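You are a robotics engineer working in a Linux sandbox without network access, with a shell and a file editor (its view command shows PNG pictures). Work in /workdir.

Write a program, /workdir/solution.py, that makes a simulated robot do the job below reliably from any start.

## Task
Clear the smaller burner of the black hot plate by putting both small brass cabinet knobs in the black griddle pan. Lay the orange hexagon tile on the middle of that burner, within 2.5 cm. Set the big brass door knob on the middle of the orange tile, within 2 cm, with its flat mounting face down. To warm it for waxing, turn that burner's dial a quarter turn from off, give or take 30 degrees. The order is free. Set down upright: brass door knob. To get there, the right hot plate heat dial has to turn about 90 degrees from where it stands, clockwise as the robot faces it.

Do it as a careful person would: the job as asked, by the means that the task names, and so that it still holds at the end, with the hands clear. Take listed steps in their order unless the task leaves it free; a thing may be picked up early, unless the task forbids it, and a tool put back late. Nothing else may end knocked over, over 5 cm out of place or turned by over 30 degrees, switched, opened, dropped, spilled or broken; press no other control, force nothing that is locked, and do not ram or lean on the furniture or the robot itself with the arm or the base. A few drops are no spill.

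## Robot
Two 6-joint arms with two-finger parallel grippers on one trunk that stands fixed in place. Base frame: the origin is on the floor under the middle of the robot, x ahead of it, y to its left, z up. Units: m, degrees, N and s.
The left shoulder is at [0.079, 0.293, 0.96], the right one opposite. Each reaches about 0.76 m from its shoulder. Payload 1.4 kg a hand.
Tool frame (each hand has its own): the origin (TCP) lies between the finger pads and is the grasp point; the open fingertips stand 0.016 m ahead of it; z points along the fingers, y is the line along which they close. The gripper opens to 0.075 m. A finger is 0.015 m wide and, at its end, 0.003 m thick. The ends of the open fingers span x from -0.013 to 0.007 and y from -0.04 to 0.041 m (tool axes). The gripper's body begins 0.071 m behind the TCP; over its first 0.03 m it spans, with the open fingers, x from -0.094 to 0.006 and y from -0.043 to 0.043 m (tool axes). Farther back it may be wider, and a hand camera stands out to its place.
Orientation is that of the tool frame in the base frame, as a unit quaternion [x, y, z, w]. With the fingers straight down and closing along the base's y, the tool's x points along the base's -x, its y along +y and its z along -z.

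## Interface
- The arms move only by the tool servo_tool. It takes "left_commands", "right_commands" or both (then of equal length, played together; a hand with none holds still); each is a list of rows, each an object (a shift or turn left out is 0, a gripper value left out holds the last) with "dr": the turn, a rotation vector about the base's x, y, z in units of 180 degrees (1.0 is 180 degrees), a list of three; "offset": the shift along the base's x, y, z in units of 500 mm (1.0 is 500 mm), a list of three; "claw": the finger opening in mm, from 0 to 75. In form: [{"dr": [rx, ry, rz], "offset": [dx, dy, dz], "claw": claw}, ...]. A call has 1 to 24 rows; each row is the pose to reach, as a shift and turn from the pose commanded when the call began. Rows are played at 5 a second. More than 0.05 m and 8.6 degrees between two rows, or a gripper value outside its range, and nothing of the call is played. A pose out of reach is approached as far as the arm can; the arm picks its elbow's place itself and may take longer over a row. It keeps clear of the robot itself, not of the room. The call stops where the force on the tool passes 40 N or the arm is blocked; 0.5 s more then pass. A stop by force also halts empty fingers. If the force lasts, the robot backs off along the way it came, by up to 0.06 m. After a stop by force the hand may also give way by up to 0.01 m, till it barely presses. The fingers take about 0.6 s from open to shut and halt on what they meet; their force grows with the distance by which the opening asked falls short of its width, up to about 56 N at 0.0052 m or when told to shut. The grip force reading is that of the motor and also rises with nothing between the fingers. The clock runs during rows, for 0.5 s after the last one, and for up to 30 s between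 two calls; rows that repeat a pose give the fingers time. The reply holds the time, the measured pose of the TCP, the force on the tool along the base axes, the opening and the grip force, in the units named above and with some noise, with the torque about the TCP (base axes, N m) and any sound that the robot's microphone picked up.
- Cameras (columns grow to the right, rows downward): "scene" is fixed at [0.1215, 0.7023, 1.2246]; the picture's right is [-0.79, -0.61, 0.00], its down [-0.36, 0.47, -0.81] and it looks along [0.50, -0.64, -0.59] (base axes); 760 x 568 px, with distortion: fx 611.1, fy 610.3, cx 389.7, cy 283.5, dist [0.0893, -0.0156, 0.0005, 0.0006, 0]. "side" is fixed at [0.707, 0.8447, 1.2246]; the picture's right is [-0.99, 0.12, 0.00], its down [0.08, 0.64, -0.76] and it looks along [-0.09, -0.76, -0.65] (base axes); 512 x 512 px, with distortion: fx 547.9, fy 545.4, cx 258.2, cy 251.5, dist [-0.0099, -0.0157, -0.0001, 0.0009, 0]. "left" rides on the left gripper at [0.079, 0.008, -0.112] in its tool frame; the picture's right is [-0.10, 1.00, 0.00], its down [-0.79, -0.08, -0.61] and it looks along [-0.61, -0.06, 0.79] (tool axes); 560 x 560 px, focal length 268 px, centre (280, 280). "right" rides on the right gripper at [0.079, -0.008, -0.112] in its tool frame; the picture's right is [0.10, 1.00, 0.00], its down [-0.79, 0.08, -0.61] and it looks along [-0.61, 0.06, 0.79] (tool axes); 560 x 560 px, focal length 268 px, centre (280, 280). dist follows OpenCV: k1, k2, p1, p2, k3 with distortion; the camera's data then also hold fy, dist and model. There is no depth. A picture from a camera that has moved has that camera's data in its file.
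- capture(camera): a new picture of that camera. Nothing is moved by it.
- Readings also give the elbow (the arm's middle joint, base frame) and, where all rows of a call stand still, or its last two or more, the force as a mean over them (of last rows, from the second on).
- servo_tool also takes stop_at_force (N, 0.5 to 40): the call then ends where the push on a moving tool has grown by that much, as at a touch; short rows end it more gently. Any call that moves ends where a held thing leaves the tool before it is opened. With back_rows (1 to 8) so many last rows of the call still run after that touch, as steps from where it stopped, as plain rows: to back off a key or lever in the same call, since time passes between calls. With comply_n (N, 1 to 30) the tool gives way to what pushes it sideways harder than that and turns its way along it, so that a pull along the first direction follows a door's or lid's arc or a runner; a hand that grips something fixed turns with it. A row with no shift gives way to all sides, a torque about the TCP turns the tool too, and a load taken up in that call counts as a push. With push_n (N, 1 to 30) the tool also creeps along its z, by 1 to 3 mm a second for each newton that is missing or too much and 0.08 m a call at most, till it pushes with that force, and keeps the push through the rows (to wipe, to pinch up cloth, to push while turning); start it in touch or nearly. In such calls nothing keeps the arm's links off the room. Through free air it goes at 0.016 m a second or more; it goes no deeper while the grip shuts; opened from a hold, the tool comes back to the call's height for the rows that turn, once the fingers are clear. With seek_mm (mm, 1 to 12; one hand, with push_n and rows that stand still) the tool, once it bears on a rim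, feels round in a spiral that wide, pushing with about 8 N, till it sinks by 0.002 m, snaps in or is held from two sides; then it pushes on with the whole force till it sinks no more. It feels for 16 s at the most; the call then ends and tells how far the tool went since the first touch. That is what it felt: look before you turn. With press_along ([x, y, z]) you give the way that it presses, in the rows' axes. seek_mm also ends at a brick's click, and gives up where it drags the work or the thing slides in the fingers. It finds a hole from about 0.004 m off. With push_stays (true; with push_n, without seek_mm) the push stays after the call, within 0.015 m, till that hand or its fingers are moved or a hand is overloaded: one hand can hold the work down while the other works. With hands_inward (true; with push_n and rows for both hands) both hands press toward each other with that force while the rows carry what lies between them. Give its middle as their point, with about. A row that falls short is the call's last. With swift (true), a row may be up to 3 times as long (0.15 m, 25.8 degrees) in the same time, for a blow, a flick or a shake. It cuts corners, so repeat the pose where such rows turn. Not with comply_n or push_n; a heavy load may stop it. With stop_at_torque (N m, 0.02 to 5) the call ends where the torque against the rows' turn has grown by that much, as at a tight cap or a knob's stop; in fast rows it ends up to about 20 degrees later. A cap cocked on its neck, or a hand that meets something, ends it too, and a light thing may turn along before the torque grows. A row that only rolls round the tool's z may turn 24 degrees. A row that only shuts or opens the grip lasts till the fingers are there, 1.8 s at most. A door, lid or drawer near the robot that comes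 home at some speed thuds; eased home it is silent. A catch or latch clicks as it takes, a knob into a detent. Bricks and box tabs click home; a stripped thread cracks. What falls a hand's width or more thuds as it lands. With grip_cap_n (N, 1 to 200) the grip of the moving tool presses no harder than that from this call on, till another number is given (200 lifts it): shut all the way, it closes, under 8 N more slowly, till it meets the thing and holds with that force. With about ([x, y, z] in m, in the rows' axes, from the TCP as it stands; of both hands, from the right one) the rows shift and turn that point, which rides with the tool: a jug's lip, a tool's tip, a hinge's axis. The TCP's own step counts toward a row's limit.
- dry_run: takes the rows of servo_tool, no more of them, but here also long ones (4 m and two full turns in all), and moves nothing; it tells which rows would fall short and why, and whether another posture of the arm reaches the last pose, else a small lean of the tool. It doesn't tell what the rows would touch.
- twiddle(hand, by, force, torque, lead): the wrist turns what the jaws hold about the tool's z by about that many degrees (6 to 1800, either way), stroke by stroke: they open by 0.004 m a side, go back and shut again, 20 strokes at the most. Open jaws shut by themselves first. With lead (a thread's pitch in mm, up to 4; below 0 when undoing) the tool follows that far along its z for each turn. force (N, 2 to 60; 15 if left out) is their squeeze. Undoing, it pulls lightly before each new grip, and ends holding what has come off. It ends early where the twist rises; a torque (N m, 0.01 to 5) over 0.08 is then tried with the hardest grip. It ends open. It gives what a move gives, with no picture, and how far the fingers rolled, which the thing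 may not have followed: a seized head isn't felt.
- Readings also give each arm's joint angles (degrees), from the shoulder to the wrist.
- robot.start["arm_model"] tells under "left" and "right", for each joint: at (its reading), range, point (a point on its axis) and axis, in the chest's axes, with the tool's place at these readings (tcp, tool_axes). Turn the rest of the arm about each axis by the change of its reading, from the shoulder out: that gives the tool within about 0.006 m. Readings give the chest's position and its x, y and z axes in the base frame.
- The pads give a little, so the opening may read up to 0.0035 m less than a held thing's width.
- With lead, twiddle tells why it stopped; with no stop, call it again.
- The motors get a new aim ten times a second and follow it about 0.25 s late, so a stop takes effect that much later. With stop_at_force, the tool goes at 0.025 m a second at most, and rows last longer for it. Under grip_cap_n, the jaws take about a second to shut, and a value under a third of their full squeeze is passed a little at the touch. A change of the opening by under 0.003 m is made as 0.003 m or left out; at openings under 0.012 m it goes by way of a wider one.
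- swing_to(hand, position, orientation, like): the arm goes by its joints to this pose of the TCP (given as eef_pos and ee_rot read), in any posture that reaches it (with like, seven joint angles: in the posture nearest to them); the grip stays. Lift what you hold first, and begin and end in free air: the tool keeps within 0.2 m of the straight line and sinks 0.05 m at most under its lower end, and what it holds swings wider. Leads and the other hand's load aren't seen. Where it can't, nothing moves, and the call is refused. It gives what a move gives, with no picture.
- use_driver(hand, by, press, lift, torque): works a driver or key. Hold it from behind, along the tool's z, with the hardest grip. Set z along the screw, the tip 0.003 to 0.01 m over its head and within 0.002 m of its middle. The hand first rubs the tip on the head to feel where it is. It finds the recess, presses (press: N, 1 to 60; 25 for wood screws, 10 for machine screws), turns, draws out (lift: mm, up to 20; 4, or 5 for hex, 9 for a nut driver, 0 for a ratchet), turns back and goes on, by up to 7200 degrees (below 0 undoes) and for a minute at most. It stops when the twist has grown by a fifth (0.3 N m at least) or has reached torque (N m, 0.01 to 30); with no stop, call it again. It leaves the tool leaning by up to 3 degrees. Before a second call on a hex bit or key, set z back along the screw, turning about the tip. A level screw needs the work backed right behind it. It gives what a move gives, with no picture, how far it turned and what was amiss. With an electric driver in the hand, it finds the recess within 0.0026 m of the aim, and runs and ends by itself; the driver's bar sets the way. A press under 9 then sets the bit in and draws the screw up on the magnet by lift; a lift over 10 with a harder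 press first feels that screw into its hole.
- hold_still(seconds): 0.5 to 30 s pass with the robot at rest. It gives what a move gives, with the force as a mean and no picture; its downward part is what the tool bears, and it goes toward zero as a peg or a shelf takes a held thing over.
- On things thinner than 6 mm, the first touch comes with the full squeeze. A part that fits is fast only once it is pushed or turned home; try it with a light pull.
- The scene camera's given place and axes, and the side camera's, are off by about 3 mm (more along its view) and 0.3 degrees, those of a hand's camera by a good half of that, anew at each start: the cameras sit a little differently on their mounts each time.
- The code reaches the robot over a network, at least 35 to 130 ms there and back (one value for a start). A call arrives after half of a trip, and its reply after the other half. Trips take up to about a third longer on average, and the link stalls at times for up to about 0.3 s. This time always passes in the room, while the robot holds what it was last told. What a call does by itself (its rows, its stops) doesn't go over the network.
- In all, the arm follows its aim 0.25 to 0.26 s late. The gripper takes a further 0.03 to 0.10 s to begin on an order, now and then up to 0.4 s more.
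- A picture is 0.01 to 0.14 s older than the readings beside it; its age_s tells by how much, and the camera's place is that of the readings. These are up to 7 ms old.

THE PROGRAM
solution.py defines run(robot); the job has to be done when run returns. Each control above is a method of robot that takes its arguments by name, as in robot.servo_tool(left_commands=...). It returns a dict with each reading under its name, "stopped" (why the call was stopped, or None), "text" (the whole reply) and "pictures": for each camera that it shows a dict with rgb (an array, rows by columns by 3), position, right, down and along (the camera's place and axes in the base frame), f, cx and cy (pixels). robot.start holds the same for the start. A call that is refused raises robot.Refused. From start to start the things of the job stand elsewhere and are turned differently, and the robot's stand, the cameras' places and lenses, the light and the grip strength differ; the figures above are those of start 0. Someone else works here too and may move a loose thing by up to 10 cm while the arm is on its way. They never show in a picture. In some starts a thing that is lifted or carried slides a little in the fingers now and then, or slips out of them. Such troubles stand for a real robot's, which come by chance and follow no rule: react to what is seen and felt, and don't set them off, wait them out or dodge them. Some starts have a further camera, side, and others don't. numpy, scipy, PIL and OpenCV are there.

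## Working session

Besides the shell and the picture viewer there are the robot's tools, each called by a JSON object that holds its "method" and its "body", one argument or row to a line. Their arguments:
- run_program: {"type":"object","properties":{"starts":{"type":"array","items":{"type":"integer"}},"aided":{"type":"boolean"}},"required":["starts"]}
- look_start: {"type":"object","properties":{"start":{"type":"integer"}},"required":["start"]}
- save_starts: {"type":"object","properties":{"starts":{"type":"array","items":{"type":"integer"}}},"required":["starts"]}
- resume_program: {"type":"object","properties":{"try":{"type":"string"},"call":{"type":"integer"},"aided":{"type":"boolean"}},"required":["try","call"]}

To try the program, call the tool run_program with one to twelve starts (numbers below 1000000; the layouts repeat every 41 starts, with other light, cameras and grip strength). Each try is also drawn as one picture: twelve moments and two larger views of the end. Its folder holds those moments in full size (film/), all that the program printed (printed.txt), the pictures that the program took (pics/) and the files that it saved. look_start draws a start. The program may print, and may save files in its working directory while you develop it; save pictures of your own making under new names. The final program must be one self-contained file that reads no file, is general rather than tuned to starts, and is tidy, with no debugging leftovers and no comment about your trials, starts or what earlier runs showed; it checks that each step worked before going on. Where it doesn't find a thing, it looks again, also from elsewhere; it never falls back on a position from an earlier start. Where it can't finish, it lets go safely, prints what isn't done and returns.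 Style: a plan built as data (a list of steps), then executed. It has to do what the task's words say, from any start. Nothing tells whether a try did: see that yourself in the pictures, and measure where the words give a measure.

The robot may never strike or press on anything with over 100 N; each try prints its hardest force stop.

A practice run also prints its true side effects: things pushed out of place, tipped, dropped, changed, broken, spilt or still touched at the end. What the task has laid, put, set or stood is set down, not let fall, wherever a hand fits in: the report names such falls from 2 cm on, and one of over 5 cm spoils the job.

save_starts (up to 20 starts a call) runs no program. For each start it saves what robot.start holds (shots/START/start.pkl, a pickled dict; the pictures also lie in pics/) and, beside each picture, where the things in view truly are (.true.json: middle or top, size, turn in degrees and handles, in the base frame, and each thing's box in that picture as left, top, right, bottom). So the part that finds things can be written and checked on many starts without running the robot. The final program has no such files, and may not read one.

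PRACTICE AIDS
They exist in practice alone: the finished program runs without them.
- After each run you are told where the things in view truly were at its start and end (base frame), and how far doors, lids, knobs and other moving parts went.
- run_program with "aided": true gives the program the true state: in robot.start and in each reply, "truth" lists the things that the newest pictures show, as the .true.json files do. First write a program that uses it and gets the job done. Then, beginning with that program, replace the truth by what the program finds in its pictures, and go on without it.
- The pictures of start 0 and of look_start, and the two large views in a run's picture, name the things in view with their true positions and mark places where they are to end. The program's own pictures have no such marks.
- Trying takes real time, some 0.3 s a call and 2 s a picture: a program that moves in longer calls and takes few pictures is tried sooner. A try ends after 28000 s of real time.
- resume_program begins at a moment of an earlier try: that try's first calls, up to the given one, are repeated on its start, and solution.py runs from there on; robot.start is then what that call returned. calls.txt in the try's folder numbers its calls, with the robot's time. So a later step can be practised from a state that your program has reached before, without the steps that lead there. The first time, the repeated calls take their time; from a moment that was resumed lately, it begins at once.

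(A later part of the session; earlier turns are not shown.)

```bash
cd /workdir/dev; cat p7.py
```

```text
# ---------------------------------------------------------------- choosing poses

AWKWARD, BLOCKED = 8.0, 25.0
FINGERTIP = 0.016
PUSH_DEPTH = 0.0055
PARKED = np.array([0.0, -8.0, 108.0, 66.0, 0.0, 0.0])
ROOM = 0.02
LIFT = 0.025


@dataclass
class Move:
    """Tool poses that one arm is to pass in their order, and how hard that is for it."""
    arm: Arm
    tcps: np.ndarray
    axes: np.ndarray
    opening: float
    cost: float = 0.0
    index: int = 0
    shift: np.ndarray = 0.0
    slide: np.ndarray = 0.0

    def pose(self, index):
        return self.tcps[index] + self.shift, self.axes[index]


@dataclass
class Grasp:
    """How a thing is taken: the opening, the widths that mean a hold, its weight and the squeeze (N).

    Each hold of a round thing: a point of the tool (x, z), its height over the thing's middle, a cost.
    """
    opening: float
    width: tuple
    weight: float
    squeeze: float
    holds: tuple = ()


TILE_GRASP = Grasp(0.06, (0.0035, 0.01), 0.8, 200)
KNOB_GRASP = Grasp(0.05, (0.018, 0.04), 0.4, 18, (
    (-0.003, 0.006, 0.0045, 0), (-0.005, 0.011, 0.0065, 1.5), (-0.003, 0.014, 0.0095, 8), (-0.004, 0.017, 0.01, 12),
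    (-0.005, 0.02, 0.01, 18), (-0.006, 0.023, 0.01, 24), (-0.007, 0.026, 0.01, 30)))
DOOR_KNOB_GRASP = Grasp(0.075, (0.052, 0.068), 2.4, 200, (
    (-0.005, 0.003, 0.014, 0), (-0.005, 0.009, 0.018, 1.5), (-0.005, 0.012, 0.024, 8), (-0.004, 0.016, 0.028, 12),
    (-0.005, 0.02, 0.029, 18), (-0.007, 0.025, 0.029, 24), (-0.009, 0.03, 0.029, 30)))


def tightness(room):
    """A cost that sets in where the room (1 is ample) gets short, and rises steeply where there is none."""
    return np.maximum(1 - room, 0) ** 2 + 50 * np.maximum(-room, 0)


def strain(arm, tcps, axes, opening, solids):
    """How hard each row of poses is for an arm: little reach to spare, joints near their ends, little clearance."""
    axes = np.broadcast_to(axes, tcps.shape + (3,))
    (joints, spare), (posture, true_spare) = arm.reach(tcps, axes), arm.posture(tcps, axes)
    low, high = np.minimum(joints - arm.offset, posture) - JOINT_LOW, JOINT_HIGH - np.maximum(joints - arm.offset, posture)
    low[..., 2] = high[..., 1] = np.inf
    cost = tightness(np.minimum(spare, true_spare).min(-1) / 0.008) + tightness(np.minimum(low, high).min((-1, -2)) / 5)
    near = np.argwhere(cost < BLOCKED)
    for batch in np.array_split(near, len(near) // 200 + 1):
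        rows = tuple(batch.T)
        cost[rows] += tightness(arm.room(joints[rows], hand_balls(opening), solids).min(-1) / 0.003)
    return cost


def easiest(arms, tcps, axes, opening, solids, costs, what):
    """The easiest among rows of poses, for any of the arms."""
    moves = []
    for arm in arms:
        totals = costs + strain(arm, tcps, axes, opening, solids)
        best = totals.argmin()
        moves.append(Move(arm, tcps[best], np.broadcast_to(axes[best], tcps[best].shape + (3,)), opening, totals[best], best))
    return cheapest([move for move in moves if move.cost < BLOCKED], what)


def cheapest(moves, what):
    if not moves:
        raise Trouble(f"no arm can {what}")
    return min(moves, key=lambda move: move.cost)


def possible(plan, cases):
    """The moves for those of the cases that can be planned."""
    moves = []
    for case in cases:
        with suppress(Trouble):
            moves.append(plan(*case))
    return moves


def bearing(arm, points):
    return heading_of(points - arm.base)


def grown(solids, wider, higher):
    return [Solid(solid.centre, np.add(solid.half, wider), solid.top + higher, solid.heading) for solid in solids]


def plan_route(arm, goal, balls, solids):
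    """Joint angles to pass on the way to a goal: none if the way is clear, else raised, drawn-in or stretched ones."""
    ends = np.array([arm.sent(), goal])
    tcps, axes = forward(arm.base, np.linspace(*ends, 3))
    room_at_ends = arm.room(ends, balls, solids)
    routes = [ends]
    detours = grid([-0.1, -0.05, 0, 0.06, 0.12, 0.2], np.r_[0:0.04:0.005, 0.04:0.42:0.02])
    for back, rise in sorted(detours, key=lambda detour: abs(detour) @ [2, 1]):
        vias = tcps - back * level(bearing(arm, tcps))
        vias[:, 2] = np.maximum(vias[:, 2], tcps[::2, 2].min() + rise)
        vias[1, 2] = vias[[0, 2], 2].mean()
        vias = np.clip(arm.solve(vias, axes), JOINT_LOW + arm.offset, JOINT_HIGH + arm.offset)
        routes.append(np.array([ends[0], *(via for via in vias if np.abs(via - ends).max(1).min() > 0.1), goal]))
    lacks = []
    for route in routes:
        joints = np.concatenate([np.linspace(start, end, 25) for start, end in zip(route, route[1:])])
        gone = np.linalg.norm(forward(arm.base, joints)[0][:, None] - tcps[::2], axis=-1)
        needed = np.minimum((room_at_ends + 0.2 * gone).min(-1), ROOM)
        lacks.append((needed - arm.room(joints, balls, solids)).max())
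        if lacks[-1] < 0.003:
            break
    if min(lacks) > ROOM:
        raise Trouble(f"there is no clear way for the {arm.side} arm")
    return routes[np.argmin(lacks)][1:]


def plan_lookout(arm, point, solids, aside=0.0):
    """A pose from which the hand's camera looks down on a point, well clear of the fingers."""
    turned, pitch, distance = grid(np.arange(-60, 61, 15), np.arange(40, 101, 10), np.arange(0.24, 0.61, 0.04)).T
    axes = attitude(bearing(arm, point) + turned, pitch)
    tcps = point - np.einsum("nij,nj->ni", axes, [0.079, 0, -0.112] + distance[:, None] * [-0.35, 0, 0.94])
    costs = ((turned - aside) / 30) ** 2 + ((pitch - 75) / 25) ** 2 + ((distance - 0.32) / 0.1) ** 2
    return easiest([arm], tcps[:, None], axes[:, None], 0.075, grown(solids, 0.04, 0.06), costs, "look there")


def plan_park(arm, points, eyes, solids):
    """A drawn-in pose that hides these points as little as can be from the eyes of the fixed cameras."""
    outward, raised = grid(np.arange(-30, 41, 10), [0, 10, 20]).T
    joints = PARKED + np.outer(SIDES[arm.side] * outward, np.eye(6)[0]) + np.outer(raised, [0, -1, 0, 1, 0, 0])
    _, elbow, wrist, knuckle, axes = skeleton(arm.base, joints)
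    tcps = knuckle + axes @ WRIST_TO_TCP
    parts = np.stack([elbow, (elbow + wrist) / 2, wrist, knuckle, tcps - 0.09 * axes[..., 2], tcps], 1)
    sights = np.concatenate([np.linspace(eye, points, 40) for eye in eyes], axis=1)
    gaps = np.linalg.norm(parts[:, :, None, None] - sights, axis=-1).min((1, 2))
    costs = 10 * np.clip((0.11 - gaps) / 0.05, 0, 1).mean(1) + (np.abs(outward - 15) + raised) / 50
    return easiest([arm], tcps[:, None], axes[:, None], 0.075, grown(solids, 0.02, 0.02), costs, "get out of the way")


def ways_to_hold(arm, grasp, places, solids):
    """For each place of a round thing's middle, each style of holding it and each heading: poses and their cost.

    The poses: where the hand looks, where it lines up, where it holds the thing.
    """
    pitch, hold = grid(np.arange(24, 77, 4), range(len(grasp.holds))).T
    holds, turned = np.array(grasp.holds)[hold.astype(int)], np.arange(-60, 61, 15)
    axes = attitude(bearing(arm, places)[:, None, None] + turned, pitch[:, None])
    grip = places[:, None, None] + holds[:, None, 2:3] * Z - holds[:, None, :1] * axes[..., 0] - holds[:, None, 1:2] * axes[..., 2]
    lined_up = grip - 0.035 * axes[..., 2] + 0.005 * Z
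    tcps = np.stack([lined_up + 0.06 * Z, lined_up, grip], -2)
    costs = strain(arm, tcps, axes[..., None, :, :], grasp.opening, solids) + (turned / 70) ** 2
    return tcps, axes, costs + (holds[:, 3] + ((pitch - 55) / 22) ** 2)[:, None] / 2


def plan_carry(arms, grasp, start, goals, stops, solids):
    """Moves to take a round thing whose middle is at start and to put it at one of the goals.

    Where no arm reaches both, it goes to one of the stops from which an arm can take it on.
    """
    places = np.r_[[start], goals, stops]
    options = [ways_to_hold(arm, grasp, places, solids) for arm in arms]
    ease = np.array([costs.min(-1) for *_, costs in options])
    ease[ease > BLOCKED] = np.inf
    hops = (ease[:, :, None] + ease[:, None]).min((0, 3))
    onward = hops[1:, 1:1 + len(goals)].min(1) + 6
    onward[:len(goals)] = np.arange(len(goals)) * 0.02
    end = 1 + np.argmin(hops[0, 1:] + onward)
    if np.isinf(hops[0, end] + onward[end - 1]):
        raise Trouble("no arm can carry it there")
    side, style = np.unravel_index((ease[:, 0] + ease[:, end]).argmin(), ease[:, 0].shape)
    tcps, axes, costs = options[side]
    moves = []
    for place in (0, end):
        best = place, style, costs[place, style].argmin()
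        moves.append(Move(arms[side], tcps[best], np.array([axes[best]] * 3), grasp.opening, costs[best]))
    return *moves, places[end]


def plan_drag(arm, thing, opening, solids):
    """A move that draws a pinched thing a little nearer. Its poses: drawn and eased up, down again, backed off, lifted."""
    turned, distance = grid(np.arange(-45, 46, 15), [0.01, 0.016, 0.022]).T
    slides = -distance[:, None] * level(bearing(arm, thing.middle) + turned)
    spots, (tcp, axes) = thing.middle + slides, arm.pose()
    costs = (turned / 45) ** 2 + (distance.max() - distance) / 0.004 + 10 * ~even(solids, spots, thing.radius + 0.002)
    costs += BLOCKED * (support(solids, spots) != support(solids, thing.middle))
    tcps = tcp + slides[:, None] + np.outer([0.004, 0, 0.005, 0.06], Z) - np.outer([0, 0, 0.035, 0.035], axes[:, 2])
    move = easiest([arm], tcps, np.broadcast_to(axes, (len(tcps), 1, 3, 3)), opening, solids, costs, f"draw the {thing.name} nearer")
    return replace(move, slide=slides[move.index])


def tile_sides(axes):
    """The outward normals of the tile's sides as fingers meet them: they point where its corners show."""
    return circle(1, count=6) @ axes.T


def tile_corners(axes):
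    return circle(TILE_CORNER, count=6) @ (axes @ turn(2, 30)).T


def tile_entry(tile, points, way):
    """How far points have to go along a level way till they meet the tile's outline (infinite if they miss it)."""
    sides = tile_sides(tile.axes)
    gaps, closing = (points - tile.middle) @ sides.T - TILE_FLAT, -(way @ sides.T)
    closing = np.where(np.abs(closing) < 1e-6, 1e-6, closing)
    entry = np.where(closing > 0, gaps / closing, -np.inf).max(-1)
    return np.where(entry < np.where(closing < 0, gaps / closing, np.inf).min(-1), entry, np.inf)


def plan_push(arms, tile, way, distance, headings, rolls, opening, depths, solids):
    """A move that slides the tile along a way by a distance, with the fingertips at one of the depths under its top.

    The fingers should meet the tile with a steep edge, as they would ride up on a sloping one.
    Its poses: where the hand looks, just above the start, the start, the end, backed off, lifted.
    """
    heading, pitch, roll, depth, gap = grid(headings, np.arange(25, 91, 5), rolls, depths, [0.009, 0.003]).T
    axes = attitude(heading, pitch, roll)
    edge = [(x, FINGERTIP) for x in np.linspace(-0.013, 0.007, 8)] + [(0.007, z) for z in np.linspace(-0.008, 0.014, 12)]
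    tips = np.array([(x, side * (opening / 2 + y), z) for x, z in edge for y in (0, 0.003) for side in (1, -1)])
    tips = tips @ np.swapaxes(axes, 1, 2)
    top = tile.middle[2] + TILE_THICKNESS / 2
    rise = tips[..., 2] - tips[..., 2].min(1, keepdims=True)
    low = rise < depth[:, None]
    tcps = tile.middle - 0.1 * way - (tips * low[..., None]).sum(1) / low.sum(1)[:, None]
    tcps[:, 2] = top - depth - tips[..., 2].min(1)
    entries = np.minimum(tile_entry(tile, tcps[:, None] + tips, way), 0.2)
    travel, lowest_travel = (np.where(band, entries, 0.2).min(1) for band in (low, rise < 0.0015))
    costs = 3 * ((lowest_travel - travel) / depth) ** 2 + (max(depths) - depth + 0.009 - gap) / 0.002 + BLOCKED * (travel == 0.2)
    costs += ((pitch - 70 + 0.4 * np.abs(roll)) / 25) ** 2
    ahead = np.where([1, 1, 1, 0, 0, 0], -gap[:, None], distance + np.array([0, 0, 0, 0.003, -0.016, -0.016]))
    above = np.array([0.075, 0.022, 0, 0, 0, 0.04])
    tcps = (tcps + travel[:, None] * way)[:, None] + ahead[..., None] * way + above[:, None] * Z
    return replace(easiest(arms, tcps, axes[:, None], opening, solids, costs, "push the tile"), slide=distance * way)


def plan_nudge(arms, tile, way, distance, solids):
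    """A push with the shut fingers, from any side."""
    return plan_push(arms, tile, way, distance, np.arange(-90, 91, 10), [-90, 0, 90], 0, [PUSH_DEPTH], solids)


def plan_draw(arms, tile, inward, distance, overhang, goal, solids):
    """A push toward an overhang at which the tile can be taken, best with two fingers astride what it lies on."""
    drawn = replace(tile, middle=tile.middle - distance * inward)
    scoop = cheapest(possible(plan_scoop, [(arm, drawn, inward, overhang, goal, solids) for arm in arms]), "get under the tile")
    stroke = arms, tile, -inward, min(distance, 0.06)
    moves = possible(plan_push, [(*stroke, [heading_of(inward)], [0], opening, depths, solids)
                                 for opening, depths in ((0.07, [0.014, 0.01, 0.007]), (0.045, [PUSH_DEPTH]))])
    moves += possible(plan_nudge, [(*stroke, solids)])
    move = cheapest([replace(move, cost=move.cost + (0.07 - move.opening) / 0.012) for move in moves], "push the tile")
    return replace(move, cost=move.cost + scoop.cost + distance / 0.03)


def upper_side(axes):
    """The way from the lower finger to the upper one, for a hand that is rolled on its side."""
    return axes[..., 1] * np.sign(axes[..., 2:, 1])


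def plan_scoop(arm, tile, inward, overhang, goal, solids):
    """A move that slips one finger under the overhanging tile and tilts it up on its far edge, ready to be pinched.

    Its poses: where the hand looks, before the tile, under it, at the pinch, lifted in from the edge.
    Its cost includes laying the tile at the goal.
    """
    turned, pitch, roll = grid(np.arange(-45, 46, 7.5), np.arange(18, 60, 3), [-90, 90]).T
    heading, slope = heading_of(inward) + turned, np.tan(np.radians(pitch))
    axes, way = attitude(heading, pitch, roll), level(heading)
    corners = tile_corners(tile.axes)
    beyond = np.maximum(-corners @ inward - (-corners @ inward).max() + 0.008, 0)
    aim = tile.middle + beyond @ corners / beyond.sum() + 0.012 * inward - TILE_THICKNESS / 2 * Z
    near = aim + tile_entry(tile, aim, way)[:, None] * way
    edge = (tile.middle + corners) @ inward
    room = (edge.min() + overhang - near @ inward - 0.009 * np.abs(np.sin(np.radians(turned)))) / (way @ inward)
    reach = (room - 0.003 - 0.002 * slope) / (1 + 0.7 * slope ** 2)
    length = ((tile.middle + corners - near[:, None]) * way[:, None]).sum(-1).max(1)
    along, up, opening = axes[..., 2], upper_side(axes), TILE_GRASP.opening
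    middle_line = 0.003 * axes[..., 0] - FINGERTIP * along
    under = near + reach[:, None] * way - (reach * slope + 0.004)[:, None] * Z + middle_line + opening / 2 * up
    depth = reach * np.hypot(1, slope)
    pinched = near + length[:, None] * way + (depth + 0.003 - length)[:, None] * along + middle_line + TILE_THICKNESS / 2 * up
    before = under - (reach + 0.012)[:, None] * way
    costs = ((pitch - 18) / 14) ** 2 + (np.maximum(0.022 - depth, 0) / 0.005) ** 2 + (turned / 50) ** 2
    slide = 0.025 * inward
    tcps = np.stack([before + 0.06 * Z, before, under, pinched, pinched + LIFT * Z + slide], 1)
    move = easiest([arm], tcps, axes[:, None], opening, solids, costs, "get under the tile")
    return replace(move, slide=slide, cost=move.cost + plan_lay(arm, move.axes[-1], 0.04 * Z, turn(0, 90), goal, solids).cost)


def tilted(tile, tool):
    """The tile's pose once it is tilted up on its far edge to lie between fingers that point that way."""
    way = level(heading_of(tool[:, 2]))
    pivot = tile.base() + (tile_corners(tile.axes) @ way).max() * way
    tilt = spin(np.cross(Z, way) * np.degrees(np.arcsin(-tool[2, 2])))
    return pivot + tilt @ (tile.middle - pivot), tilt @ tile.axes


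def plan_lay(arm, tool, middle, axes_in_hand, goal, solids):
    """A move that lays the pinched tile (its pose in tool axes) with its lower face's middle at the goal, or near it.

    Its poses: above the place, with the far edge down, with the lower finger down, drawn out, lifted.
    """
    roll = 90 * np.sign(tool[2, 1])
    short, turned, pitch = grid(np.arange(0, 0.061, 0.005), np.arange(-45, 46, 7.5), np.arange(22, 52, 3)).T
    heading = bearing(arm, goal) + turned
    axes, way = attitude(heading, pitch, roll), level(heading)
    along, up, opening = axes[..., 2], upper_side(axes), 0.036
    far = tile_corners(axes_in_hand)[:, 2].max()
    pivot = goal - short[:, None] * level(bearing(arm, goal)) + far * way
    touching = pivot - far * along + TILE_THICKNESS / 2 * up - axes @ middle
    lever = far + middle[2] - FINGERTIP
    lowered = touching + lever * (along - way) + (opening - TILE_THICKNESS) / 2 * up
    lowered[:, 2] += 0.002 + 0.003 * up[:, 2]
    out = lowered - (2 * far - lever + 0.01) * way
    costs = ((pitch - 32) / 10) ** 2 + (turned / 60) ** 2 + short / 0.006
    tcps = np.stack([touching + 0.025 * Z, touching, lowered, out, out + 0.06 * Z], 1)
    return easiest([arm], tcps, axes[:, None], opening, solids, costs, "lay the tile on the burner")


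def plan_turn(arms, foot, heading, angle, solids):
    """A move that turns the dial clockwise by the angle or a part of it, with the fingers slanted to its axis.

    Its poses: where the hand looks, lined up, twelve along the stroke, drawn back. Also returns the stroke.
    """
    first, slant, part = grid(np.arange(-100, 41, 10), np.arange(0, 43, 7), [1, 0.5]).T
    axis = turn(2, heading) @ DIAL_AXIS
    rolls = first[:, None] + part[:, None] * angle * np.r_[0, 0, np.linspace(0, 1, 12), 1]
    facing = attitude(heading, -np.degrees(np.arcsin(axis[2])))
    axes = facing @ turn(2, rolls) @ turn(1, slant)[:, None]
    hold = np.array([-0.004, 0, 0.011])
    depth = (FINGERTIP - hold[2]) * np.cos(np.radians(slant)) + (0.013 + hold[0]) * np.sin(np.radians(slant))
    back = depth[:, None] + np.r_[0.045, 0.03, np.full(12, -0.003), 0.035]
    tcps = foot - back[..., None] * axis - axes @ hold + np.r_[0.06, np.zeros(14)][:, None] * Z
    move = easiest(arms, tcps, axes, 0.05, solids, (slant / 25) ** 2 + 8 * (1 - part), "turn the dial")
    return move, angle * part[move.index]
```

```bash
cd /workdir/dev; cat p8.py p4.py
```

```text
# ---------------------------------------------------------------- keeping track and getting about

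SURE = 0.5
ASIDES = (0, 30, -30)
LIGHT_SQUEEZE = 6.5
WATCHED = {"left": [-0.06, 0.08, 0.06], "right": [-0.08, -0.12, 0.04]}


class Worker:
    """The two arms and what they know: they look, keep track of the things and get from place to place."""

    def __init__(self, robot):
        self.robot = robot
        self.arms = [Arm(robot, side) for side in SIDES]
        self.site = Site(robot, {arm.side: arm for arm in self.arms})
        self.things = make_things()
        self.tile, self.door_knob, *self.knobs = self.things
        self.box = None
        self.working = None
        self.cargo = None
        self.asides = cycle(ASIDES)

    def burner(self):
        return self.site.point(BURNER_TOP * Z)

    def obstacles(self, *ignored):
        loose = [thing.solid() for thing in self.things if thing.seen() and thing not in ignored]
        return [*self.site.solids().values(), *loose, *filter(None, [self.box])]

    def supports(self, thing):
        """What a thing may rest on."""
        solids = self.site.solids()
        tile = self.tile.solid() if self.tile.seen() and thing is not self.tile else None
        return [solids[name] for name in ("counter", "plate", "burner", "pan", "pan rim")] + list(filter(None, [self.box, tile]))

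    def look(self, arm, afresh=False):
        """A picture from a hand's camera, which also corrects that arm's joint offsets."""
        view = self.site.view(arm.side)
        self.site.update(view, afresh)
        return view

    def fixed_views(self):
        return [self.site.view(camera) for camera in self.site.fixed]

    def survey(self, aside):
        """Find the work place from where the hands are, then more exactly from a good lookout for each of them."""
        site, fixed = self.site, self.fixed_views()
        if not site.survey(fixed, [site.view(side) for side in SIDES]):
            for arm in self.arms:
                arm.swing(PARKED + arm.offset)
            fixed = self.fixed_views()
            site.survey(fixed, [site.view(side) for side in SIDES])
        self.working, hands = self.arms[0], []
        for arm in self.arms[::-1]:
            self.go_to_lookout(arm, WATCHED[arm.side], aside)
            hands.append(site.view(arm.side))
        if not site.survey(fixed, hands):
            raise Trouble("the hot plate was not found")
        self.observe(hands + fixed)

    def go_to_lookout(self, arm, point, aside=0):
        """Bring a hand's camera over a point in the hot plate's frame, or draw the arm in where it can't get there."""
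        moves = possible(plan_lookout, [(arm, self.site.point(point), self.obstacles(), aside)])
        self.travel(moves[0] if moves else self.parking(arm))

    def confirm(self, thing, views):
        """Check a thing where it was last seen and follow it if it shows close by. A hidden one is taken to be there."""
        supports = self.supports(thing)
        base = np.r_[thing.middle[:2], support(supports, thing.middle)]
        middle = base + thing.rise(thing.axes) * Z
        for view in views:
            thing.screen(view, self.obstacles(thing))
        views = [view for view in views if thing.exposed(view, middle, thing.axes)]
        if views:
            pose, _ = thing.fit_on(views, base, thing.axes)
            if thing.share(views, *pose) < SURE or support(supports, pose[0]) != base[2]:
                return False
            self.note(thing, pose, views)
        return True

    def note(self, thing, pose, views):
        """Take a thing's pose as seen, and with the tile's that of the box, as long as it lies on that."""
        thing.middle, thing.axes = pose
        if thing is self.tile and abs(thing.base()[2] - self.site.pose("plate")[2] - BOX_HEIGHT) < 0.004:
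            self.box = find_box(thing, views, self.box)

    def observe(self, views):
        """Confirm each thing where it was, or else search the pictures for it."""
        self.site.follow_pan(views)
        for thing in self.things:
            if thing.seen() and self.confirm(thing, views):
                thing.erase(views)
            else:
                thing.middle = None
        for thing in self.things:
            if not thing.seen():
                heights = [self.site.pose("plate")[2] + BOX_HEIGHT] if thing is self.tile else []
                pose, share = find(thing, views, self.burner(), self.supports(thing), heights)
                if share > SURE:
                    self.note(thing, pose, views)
                    thing.erase(views)

    def look_around(self, afresh):
        """Look at all things, after a mishap afresh from a good lookout. While one is missing, look from elsewhere."""
        arm = self.working
        if arm:
            if afresh:
                self.go_to_lookout(arm, WATCHED[arm.side], next(self.asides))
            self.observe([self.look(arm, afresh)] + self.fixed_views())
        lookouts = [(arm, point, aside) for aside in (0, 45, -45) for arm in self.arms
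                    for point in ([-0.05, 0.1, 0.06], [-0.05, -0.2, 0.0])]
        for arm, point, aside in lookouts:
            if all(thing.seen() for thing in self.things):
                return
            self.go_to_lookout(arm, point, aside)
            self.observe([self.look(arm)] + self.fixed_views())

    def travel(self, move):
        """Go to the first pose of a move, with the other arm out of the way."""
        arm = move.arm
        if self.working not in (None, arm):
            self.park(self.working)
        self.working = arm
        balls = np.r_[hand_balls(arm.opening()), hand_balls(move.opening) if self.cargo is None else self.cargo]
        route = plan_route(arm, arm.solve(*move.pose(0)), balls, self.obstacles())
        arm.swing(*route, claw=move.opening if self.cargo is None else None)

    def parking(self, arm):
        watched = self.site.point(grid([-0.16, -0.08, 0.0], [-0.28, -0.2, -0.1, 0.0, 0.1, 0.24], [0.06]))
        eyes = [self.robot.start["pictures"][camera]["position"] for camera in self.site.fixed]
        return plan_park(arm, watched, eyes, self.obstacles())

    def park(self, arm):
        self.travel(self.parking(arm))
        self.working = None

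    def aim(self, thing, move):
        """Check with the hand's camera that a thing is still there, and shift the move by what the hand is off.

        A thing that others hide from there is taken to be where it was last seen.
        """
        view = self.look(move.arm)
        for other in self.things:
            if other.seen() and other is not thing and other.colour == thing.colour:
                other.erase([view])
        thing.screen(view, self.obstacles(thing))
        if not thing.exposed(view, thing.middle, thing.axes):
            return
        across = square_to(thing.middle - view.eye)
        (middle, axes), _ = thing.fit([view], lambda values: (thing.middle + values @ across, thing.axes), [0.001, 0.001])
        resting, _ = thing.fit_resting([view], thing.middle, thing.axes)
        if (thing.share([view], middle, axes) < SURE or np.linalg.norm(middle - thing.middle) > 0.01
                or flat_distance(resting[0], thing.middle) > 0.025):
            raise Trouble(f"the {thing.name} is no longer where it was")
        move.shift = middle - thing.middle

    def pinch(self, thing, grasp, move):
        """Go to a round thing and close on it lightly and by small steps, so that the fingers don't knock it away."""
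        arm = move.arm
        self.travel(move)
        self.aim(thing, move)
        arm.glide(*move.pose(1))
        self.aim(thing, move)
        thing.disturbed = True
        arm.glide(*move.pose(2), step=0.005)
        for opening in np.arange(2 * thing.radius + 0.006, grasp.width[0] - 0.005, -0.004):
            if opening > 2 * thing.radius:
                arm.settle(*move.pose(2))
            arm.grip(opening, LIGHT_SQUEEZE)
            if arm.opening() > opening + 0.003:
                return
        raise Trouble(f"the fingers did not meet the {thing.name}")

    def drag(self, thing, grasp, move):
        """Draw a thing that the fingertips barely reach a little nearer, and let go of it."""
        arm = move.arm
        arm.glide(*move.pose(0), step=0.002, load=grasp.weight)
        arm.glide(*move.pose(1), step=0.002, load=0, learn=False)
        thing.middle = thing.middle + move.slide
        arm.grip(grasp.opening)
        arm.glide(*move.pose(2))
        arm.glide(*move.pose(3))

    def take(self, arm, thing, grasp, middle, axes, slide=0.0):
        """Shut the fingers on a thing in this pose and lift it, aside by the slide. Returns its pose in tool axes."""
        arm.grip(0, grasp.squeeze)
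        if not grasp.width[0] < arm.opening() < grasp.width[1]:
            raise Trouble(f"the fingers did not get hold of the {thing.name}")
        tcp, tool = arm.pose()
        held = (middle - tcp) @ tool * [1, 0, 1], tool.T @ axes
        corners = held[0] + thing.pieces.reshape(-1, 3) @ held[1].T
        self.cargo, thing.middle = np.c_[corners, np.full(len(corners), 0.003)], None
        arm.glide(arm.goal()[0] + LIFT * Z + slide, step=0.004, load=grasp.weight)
        return held

    def check_hold(self, arm, thing, held, views):
        """Make sure that a thing is still held, and see how it now sits in the fingers."""
        if arm.opening() < 0.003:
            raise Trouble(f"the {thing.name} has slipped out of the fingers")
        tcp, tool = arm.pose()

        def pose_of(values):
            swung = tool @ turn(1, values[2])
            return tcp + tool @ [values[0], 0, values[1]] + swung @ held[0], swung @ held[1]

        (middle, axes), _ = thing.fit(views, pose_of, [0.001, 0.001, 2.0])
        if thing.share(views, middle, axes) < SURE:
            return held
        return (middle - tcp) @ tool, tool.T @ axes

    def let_go(self):
        """Set down whatever the working hand holds, open it and draw it back."""
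        arm, cargo, self.cargo = self.working, self.cargo, None
        if arm is None:
            return
        tcp, axes = arm.pose()
        if arm.opening() > 0.003:
            if cargo is not None:
                points = tcp + cargo[:, :3] @ axes.T
                gap = (points[:, 2] - support(self.obstacles(), points)).min()
                arm.glide(tcp - np.clip(gap, 0, 0.2) * Z, step=0.004, load=0, learn=False)
            arm.grip(min(arm.opening() + 0.02, 0.075))
        arm.load = 0
        tcp, axes = arm.goal()
        if cargo is not None or clearance(arm.base, arm.joints(), hand_balls(arm.opening()), self.obstacles()) < 0.03:
            arm.glide(tcp - 0.04 * axes[:, 2] + 0.005 * Z, learn=False)
            arm.glide(arm.goal()[0] + 0.06 * Z)


# ---------------------------------------------------------------- driving an arm

FRICTION_LAG = np.array([0.2, 0.8, 0.35, 0.3, 0.22, 0.22])
STILL = np.array([0.3, 0.3, 0.3, 0.4, 0.4, 0.5])
SOFTNESS = np.array([0.8, 0.8, 0.6, 4.0, 4.0, 4.0])
MOST_SAG = np.array([0.4, 0.7, 1.0, 1.3, 0.6, 0.7])
POSTURE_LEEWAY = np.array([0.0, 1.5, 0.0, 0.0, 0.0, 0.0])


class Arm:
    """One arm, driven by corrected joint angles.

    Its hand is not quite where it is read. The error is modelled as offsets on the joint angles and a shift
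    of the base, both of which are fitted to the pictures. The links are taken to stand in the posture that
    brings the hand to the corrected pose from the unshifted base.
    """

    def __init__(self, robot, side):
        self.robot, self.side = robot, side
        self.reply = robot.start
        self.base = self.read_base = arm_base(side)
        self.offset = np.zeros(6)
        self.sag = np.zeros(6)
        self.sense = np.zeros(6)
        self.load = 0.0
        self.body_gap = 0.014
        self.aim = self.read_pose()
        self.target = self.read_joints()

    def reading(self, name):
        return self.reply[f"{self.side}_{name}"]

    def read_pose(self):
        return np.array(self.reading("eef_pos")), Rotation.from_quat(self.reading("ee_rot")).as_matrix()

    def read_joints(self):
        angles, mirror = self.reading("joint angles"), -SIDES[self.side]
        return np.array([mirror * angles[0], angles[1], angles[3] - WRIST_KINK, angles[4],
                         mirror * (angles[5] - 90), mirror * angles[6]])

    def opening(self):
        return self.reading("gripper_width")

    def corrected(self, read):
        return shortened(self.base - self.read_base, read + self.offset)

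    def as_read(self, joints):
        return lengthened(self.base - self.read_base, joints) - self.offset

    def joints(self):
        return self.corrected(self.read_joints())

    def sent(self):
        """The joint angles that the arm was last sent to."""
        return self.corrected(self.target)

    def pose(self):
        """Where the TCP and the tool's axes truly are."""
        tcp, axes = self.read_pose()
        read_tcp, read_axes = forward(self.read_base, self.read_joints())
        true_tcp, true_axes = forward(self.base, self.joints())
        return tcp + true_tcp - read_tcp, true_axes @ read_axes.T @ axes

    def goal(self):
        return forward(self.base, self.sent())

    def reach(self, tcp, axes):
        return inverse(self.base, tcp, axes, self.offset, self.base - self.read_base)

    def solve(self, tcp, axes):
        return self.reach(tcp, axes)[0]

    def posture(self, tcp, axes):
        """The angles at which the joints truly stand for poses, and how much farther the links could reach."""
        return inverse(self.read_base, tcp, axes, POSTURE_LEEWAY)

    def within_reach(self, joints):
        """The same joint angles, drawn in where the links could not follow."""
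        return self.solve(*forward(self.read_base, self.posture(*forward(self.base, joints))[0]))

    def room(self, joints, balls, solids):
        """The room that is left at these joint angles. The robot guards its own body by the read ones."""
        return np.minimum(clearance(self.read_base, self.posture(*forward(self.base, joints))[0], balls, solids),
                          body_clearance(self.read_base, self.as_read(joints), balls) - self.body_gap)

    def halted(self, why):
        """Take up the thread where the arm has got to, and give up the move."""
        self.target, self.sense = self.read_joints(), np.zeros(6)
        self.aim = self.read_pose() if self.reply["stopped"] else forward(self.read_base, self.target + self.sag)
        raise (Slip if "left the tool" in why else Trouble)(f"the {self.side} arm {why}")

    def short_rows(self, path):
        """The same path, with further rows where a step would be too long."""
        path = np.r_[[self.target], path]
        tcp, axes = forward(self.read_base, path)
        lengths = np.maximum(np.linalg.norm(np.diff(tcp, axis=0), axis=1) / 0.036,
                             np.linalg.norm(spin_between(axes[:-1], axes[1:]), axis=1) / 7)
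        return np.concatenate([np.linspace(start, end, int(length) + 2)[1:] for start, end, length in zip(path, path[1:], lengths)])

    def follow(self, path, claw=None, load=None, learn=True, **options):
        """Play joint angles as rows, leading each joint by its friction, its sag and the load (N) taken on."""
        path, poses = self.short_rows(self.as_read(self.within_reach(np.array(path)))), []
        loads = np.linspace(self.load, self.load if load is None else load, len(path) + 1)[1:]
        for target, self.load in zip(path, loads):
            self.sense = np.clip(self.sense + (target - self.target) / STILL, -1, 1)
            self.target = target
            levers = (forward(self.base, target + np.degrees(0.001) * np.eye(6))[0] - forward(self.base, target)[0])[:, 2] / 0.001
            droop = self.sag + self.load * levers * SOFTNESS
            command = target + droop + FRICTION_LAG * self.sense
            command[2] = max(command[2], JOINT_LOW[2] - 1)
            command = np.clip(command, JOINT_LOW - 1.4, JOINT_HIGH + 1.4)
            poses.append(forward(self.read_base, command))
        for first in range(0, len(poses), 24):
            rows = [{"offset": ((tcp - self.aim[0]) / 0.5).tolist(), "dr": (spin_between(self.aim[1], axes) / 180).tolist()}
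                    for tcp, axes in poses[first:first + 24]]
            if claw is not None:
                rows[0]["claw"] = float(claw) * 1000
            try:
                self.reply = self.robot.servo_tool(**{f"{self.side}_commands": rows}, **options)
            except self.robot.Refused as refusal:
                self.halted(f"may not move so: {refusal}")
            self.aim = poses[first + len(rows) - 1]
            if self.reply["stopped"]:
                self.halted(f"was stopped: {self.reply['stopped']}")
            if "would meet" in self.reply["text"]:
                self.body_gap += 0.008
                self.halted("came too near the robot itself")
            if np.linalg.norm(self.read_pose()[0] - self.aim[0]) > 0.05:
                self.halted("fell short")
        if learn:
            if np.linalg.norm(self.pose()[0] - self.goal()[0]) > 0.02:
                self.halted("is not where it was sent")
            lag = command - self.read_joints() - droop
            slack = FRICTION_LAG * (1 - np.abs(self.sense))
            surplus = lag - FRICTION_LAG * self.sense
            self.sag = np.clip(self.sag + 0.5 * (surplus - np.clip(surplus, -slack, slack)), -MOST_SAG, MOST_SAG)

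    def swing(self, *route, **options):
        """Go through these joint angles, all joints in step."""
        path = []
        for start, end in zip([self.sent(), *route], route):
            tcp, axes = forward(self.base, np.linspace(start, end, 21))
            rows = 20 * max(np.linalg.norm(np.diff(tcp, axis=0), axis=1).max() / 0.03,
                            np.linalg.norm(spin_between(axes[:-1], axes[1:]), axis=1).max() / 6.5)
            path.extend(start + eased(rows)[:, None] * (end - start))
        self.follow(path, **options)

    def straight(self, tcp, axes=None, step=0.008):
        """Joint angles along a straight line to a pose."""
        start, start_axes = self.goal()
        twist = np.zeros(3) if axes is None else spin_between(start_axes, axes)
        parts = eased(max(np.linalg.norm(tcp - start) / step, np.linalg.norm(twist) / 4))[:, None]
        return self.solve(start + parts * (tcp - start), spin(parts * twist) @ start_axes)

    def glide(self, tcp, axes=None, step=0.008, **options):
        self.follow(self.straight(tcp, axes, step), **options)

    def settle(self, tcp, axes, tolerance=0.0015, limit=0.03, tries=4):
        """Take out what is left of the error, mostly with the light joints. Returns the last error."""
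        for _ in range(tries):
            now, now_axes = self.pose()
            if np.linalg.norm(tcp - now) < tolerance:
                break
            if np.linalg.norm(tcp - now) > limit:
                raise Trouble(f"the {self.side} hand did not get to its place")
            joints = self.joints()
            still, still_axes = forward(self.base, joints)
            moved, moved_axes = forward(self.base, joints + 0.1 * np.eye(6))
            effect = np.c_[(moved - still) * 1000, spin_between(still_axes, moved_axes) * 0.6].T * 10
            error = np.r_[(tcp - now) * 1000, spin_between(now_axes, axes) * 0.6]
            effort = np.diag([0.6, 2.0, 0.6, 0.3, 0.3, 0.2])
            change = np.linalg.lstsq(np.r_[effect, effort], np.r_[error, np.zeros(6)], rcond=None)[0]
            change = np.clip(change, -2.5, 2.5)
            self.target = self.read_joints()
            self.follow(joints + [[0.5], [1.0]] * change)
        return tcp - self.pose()[0]

    def grip(self, opening, force=200):
        """Move the fingers alone; their opening tells what they hold. The joints lose their lead, or they would creep on."""
        self.sense = np.zeros(6)
        with suppress(Slip):
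            self.follow([self.sent()] * 4, claw=opening, learn=False, grip_cap_n=force)


def eased(rows):
    """Parts of a move, from just above 0 to 1, that slow down toward the end; none is longer than 1 / rows."""
    count = int(rows * 1.2) + 2
    speed = np.minimum(np.arange(count, 0, -1) / 3, 1) * np.minimum(np.arange(1, count + 1) / 2, 1)
    return np.cumsum(speed) / speed.sum()
```

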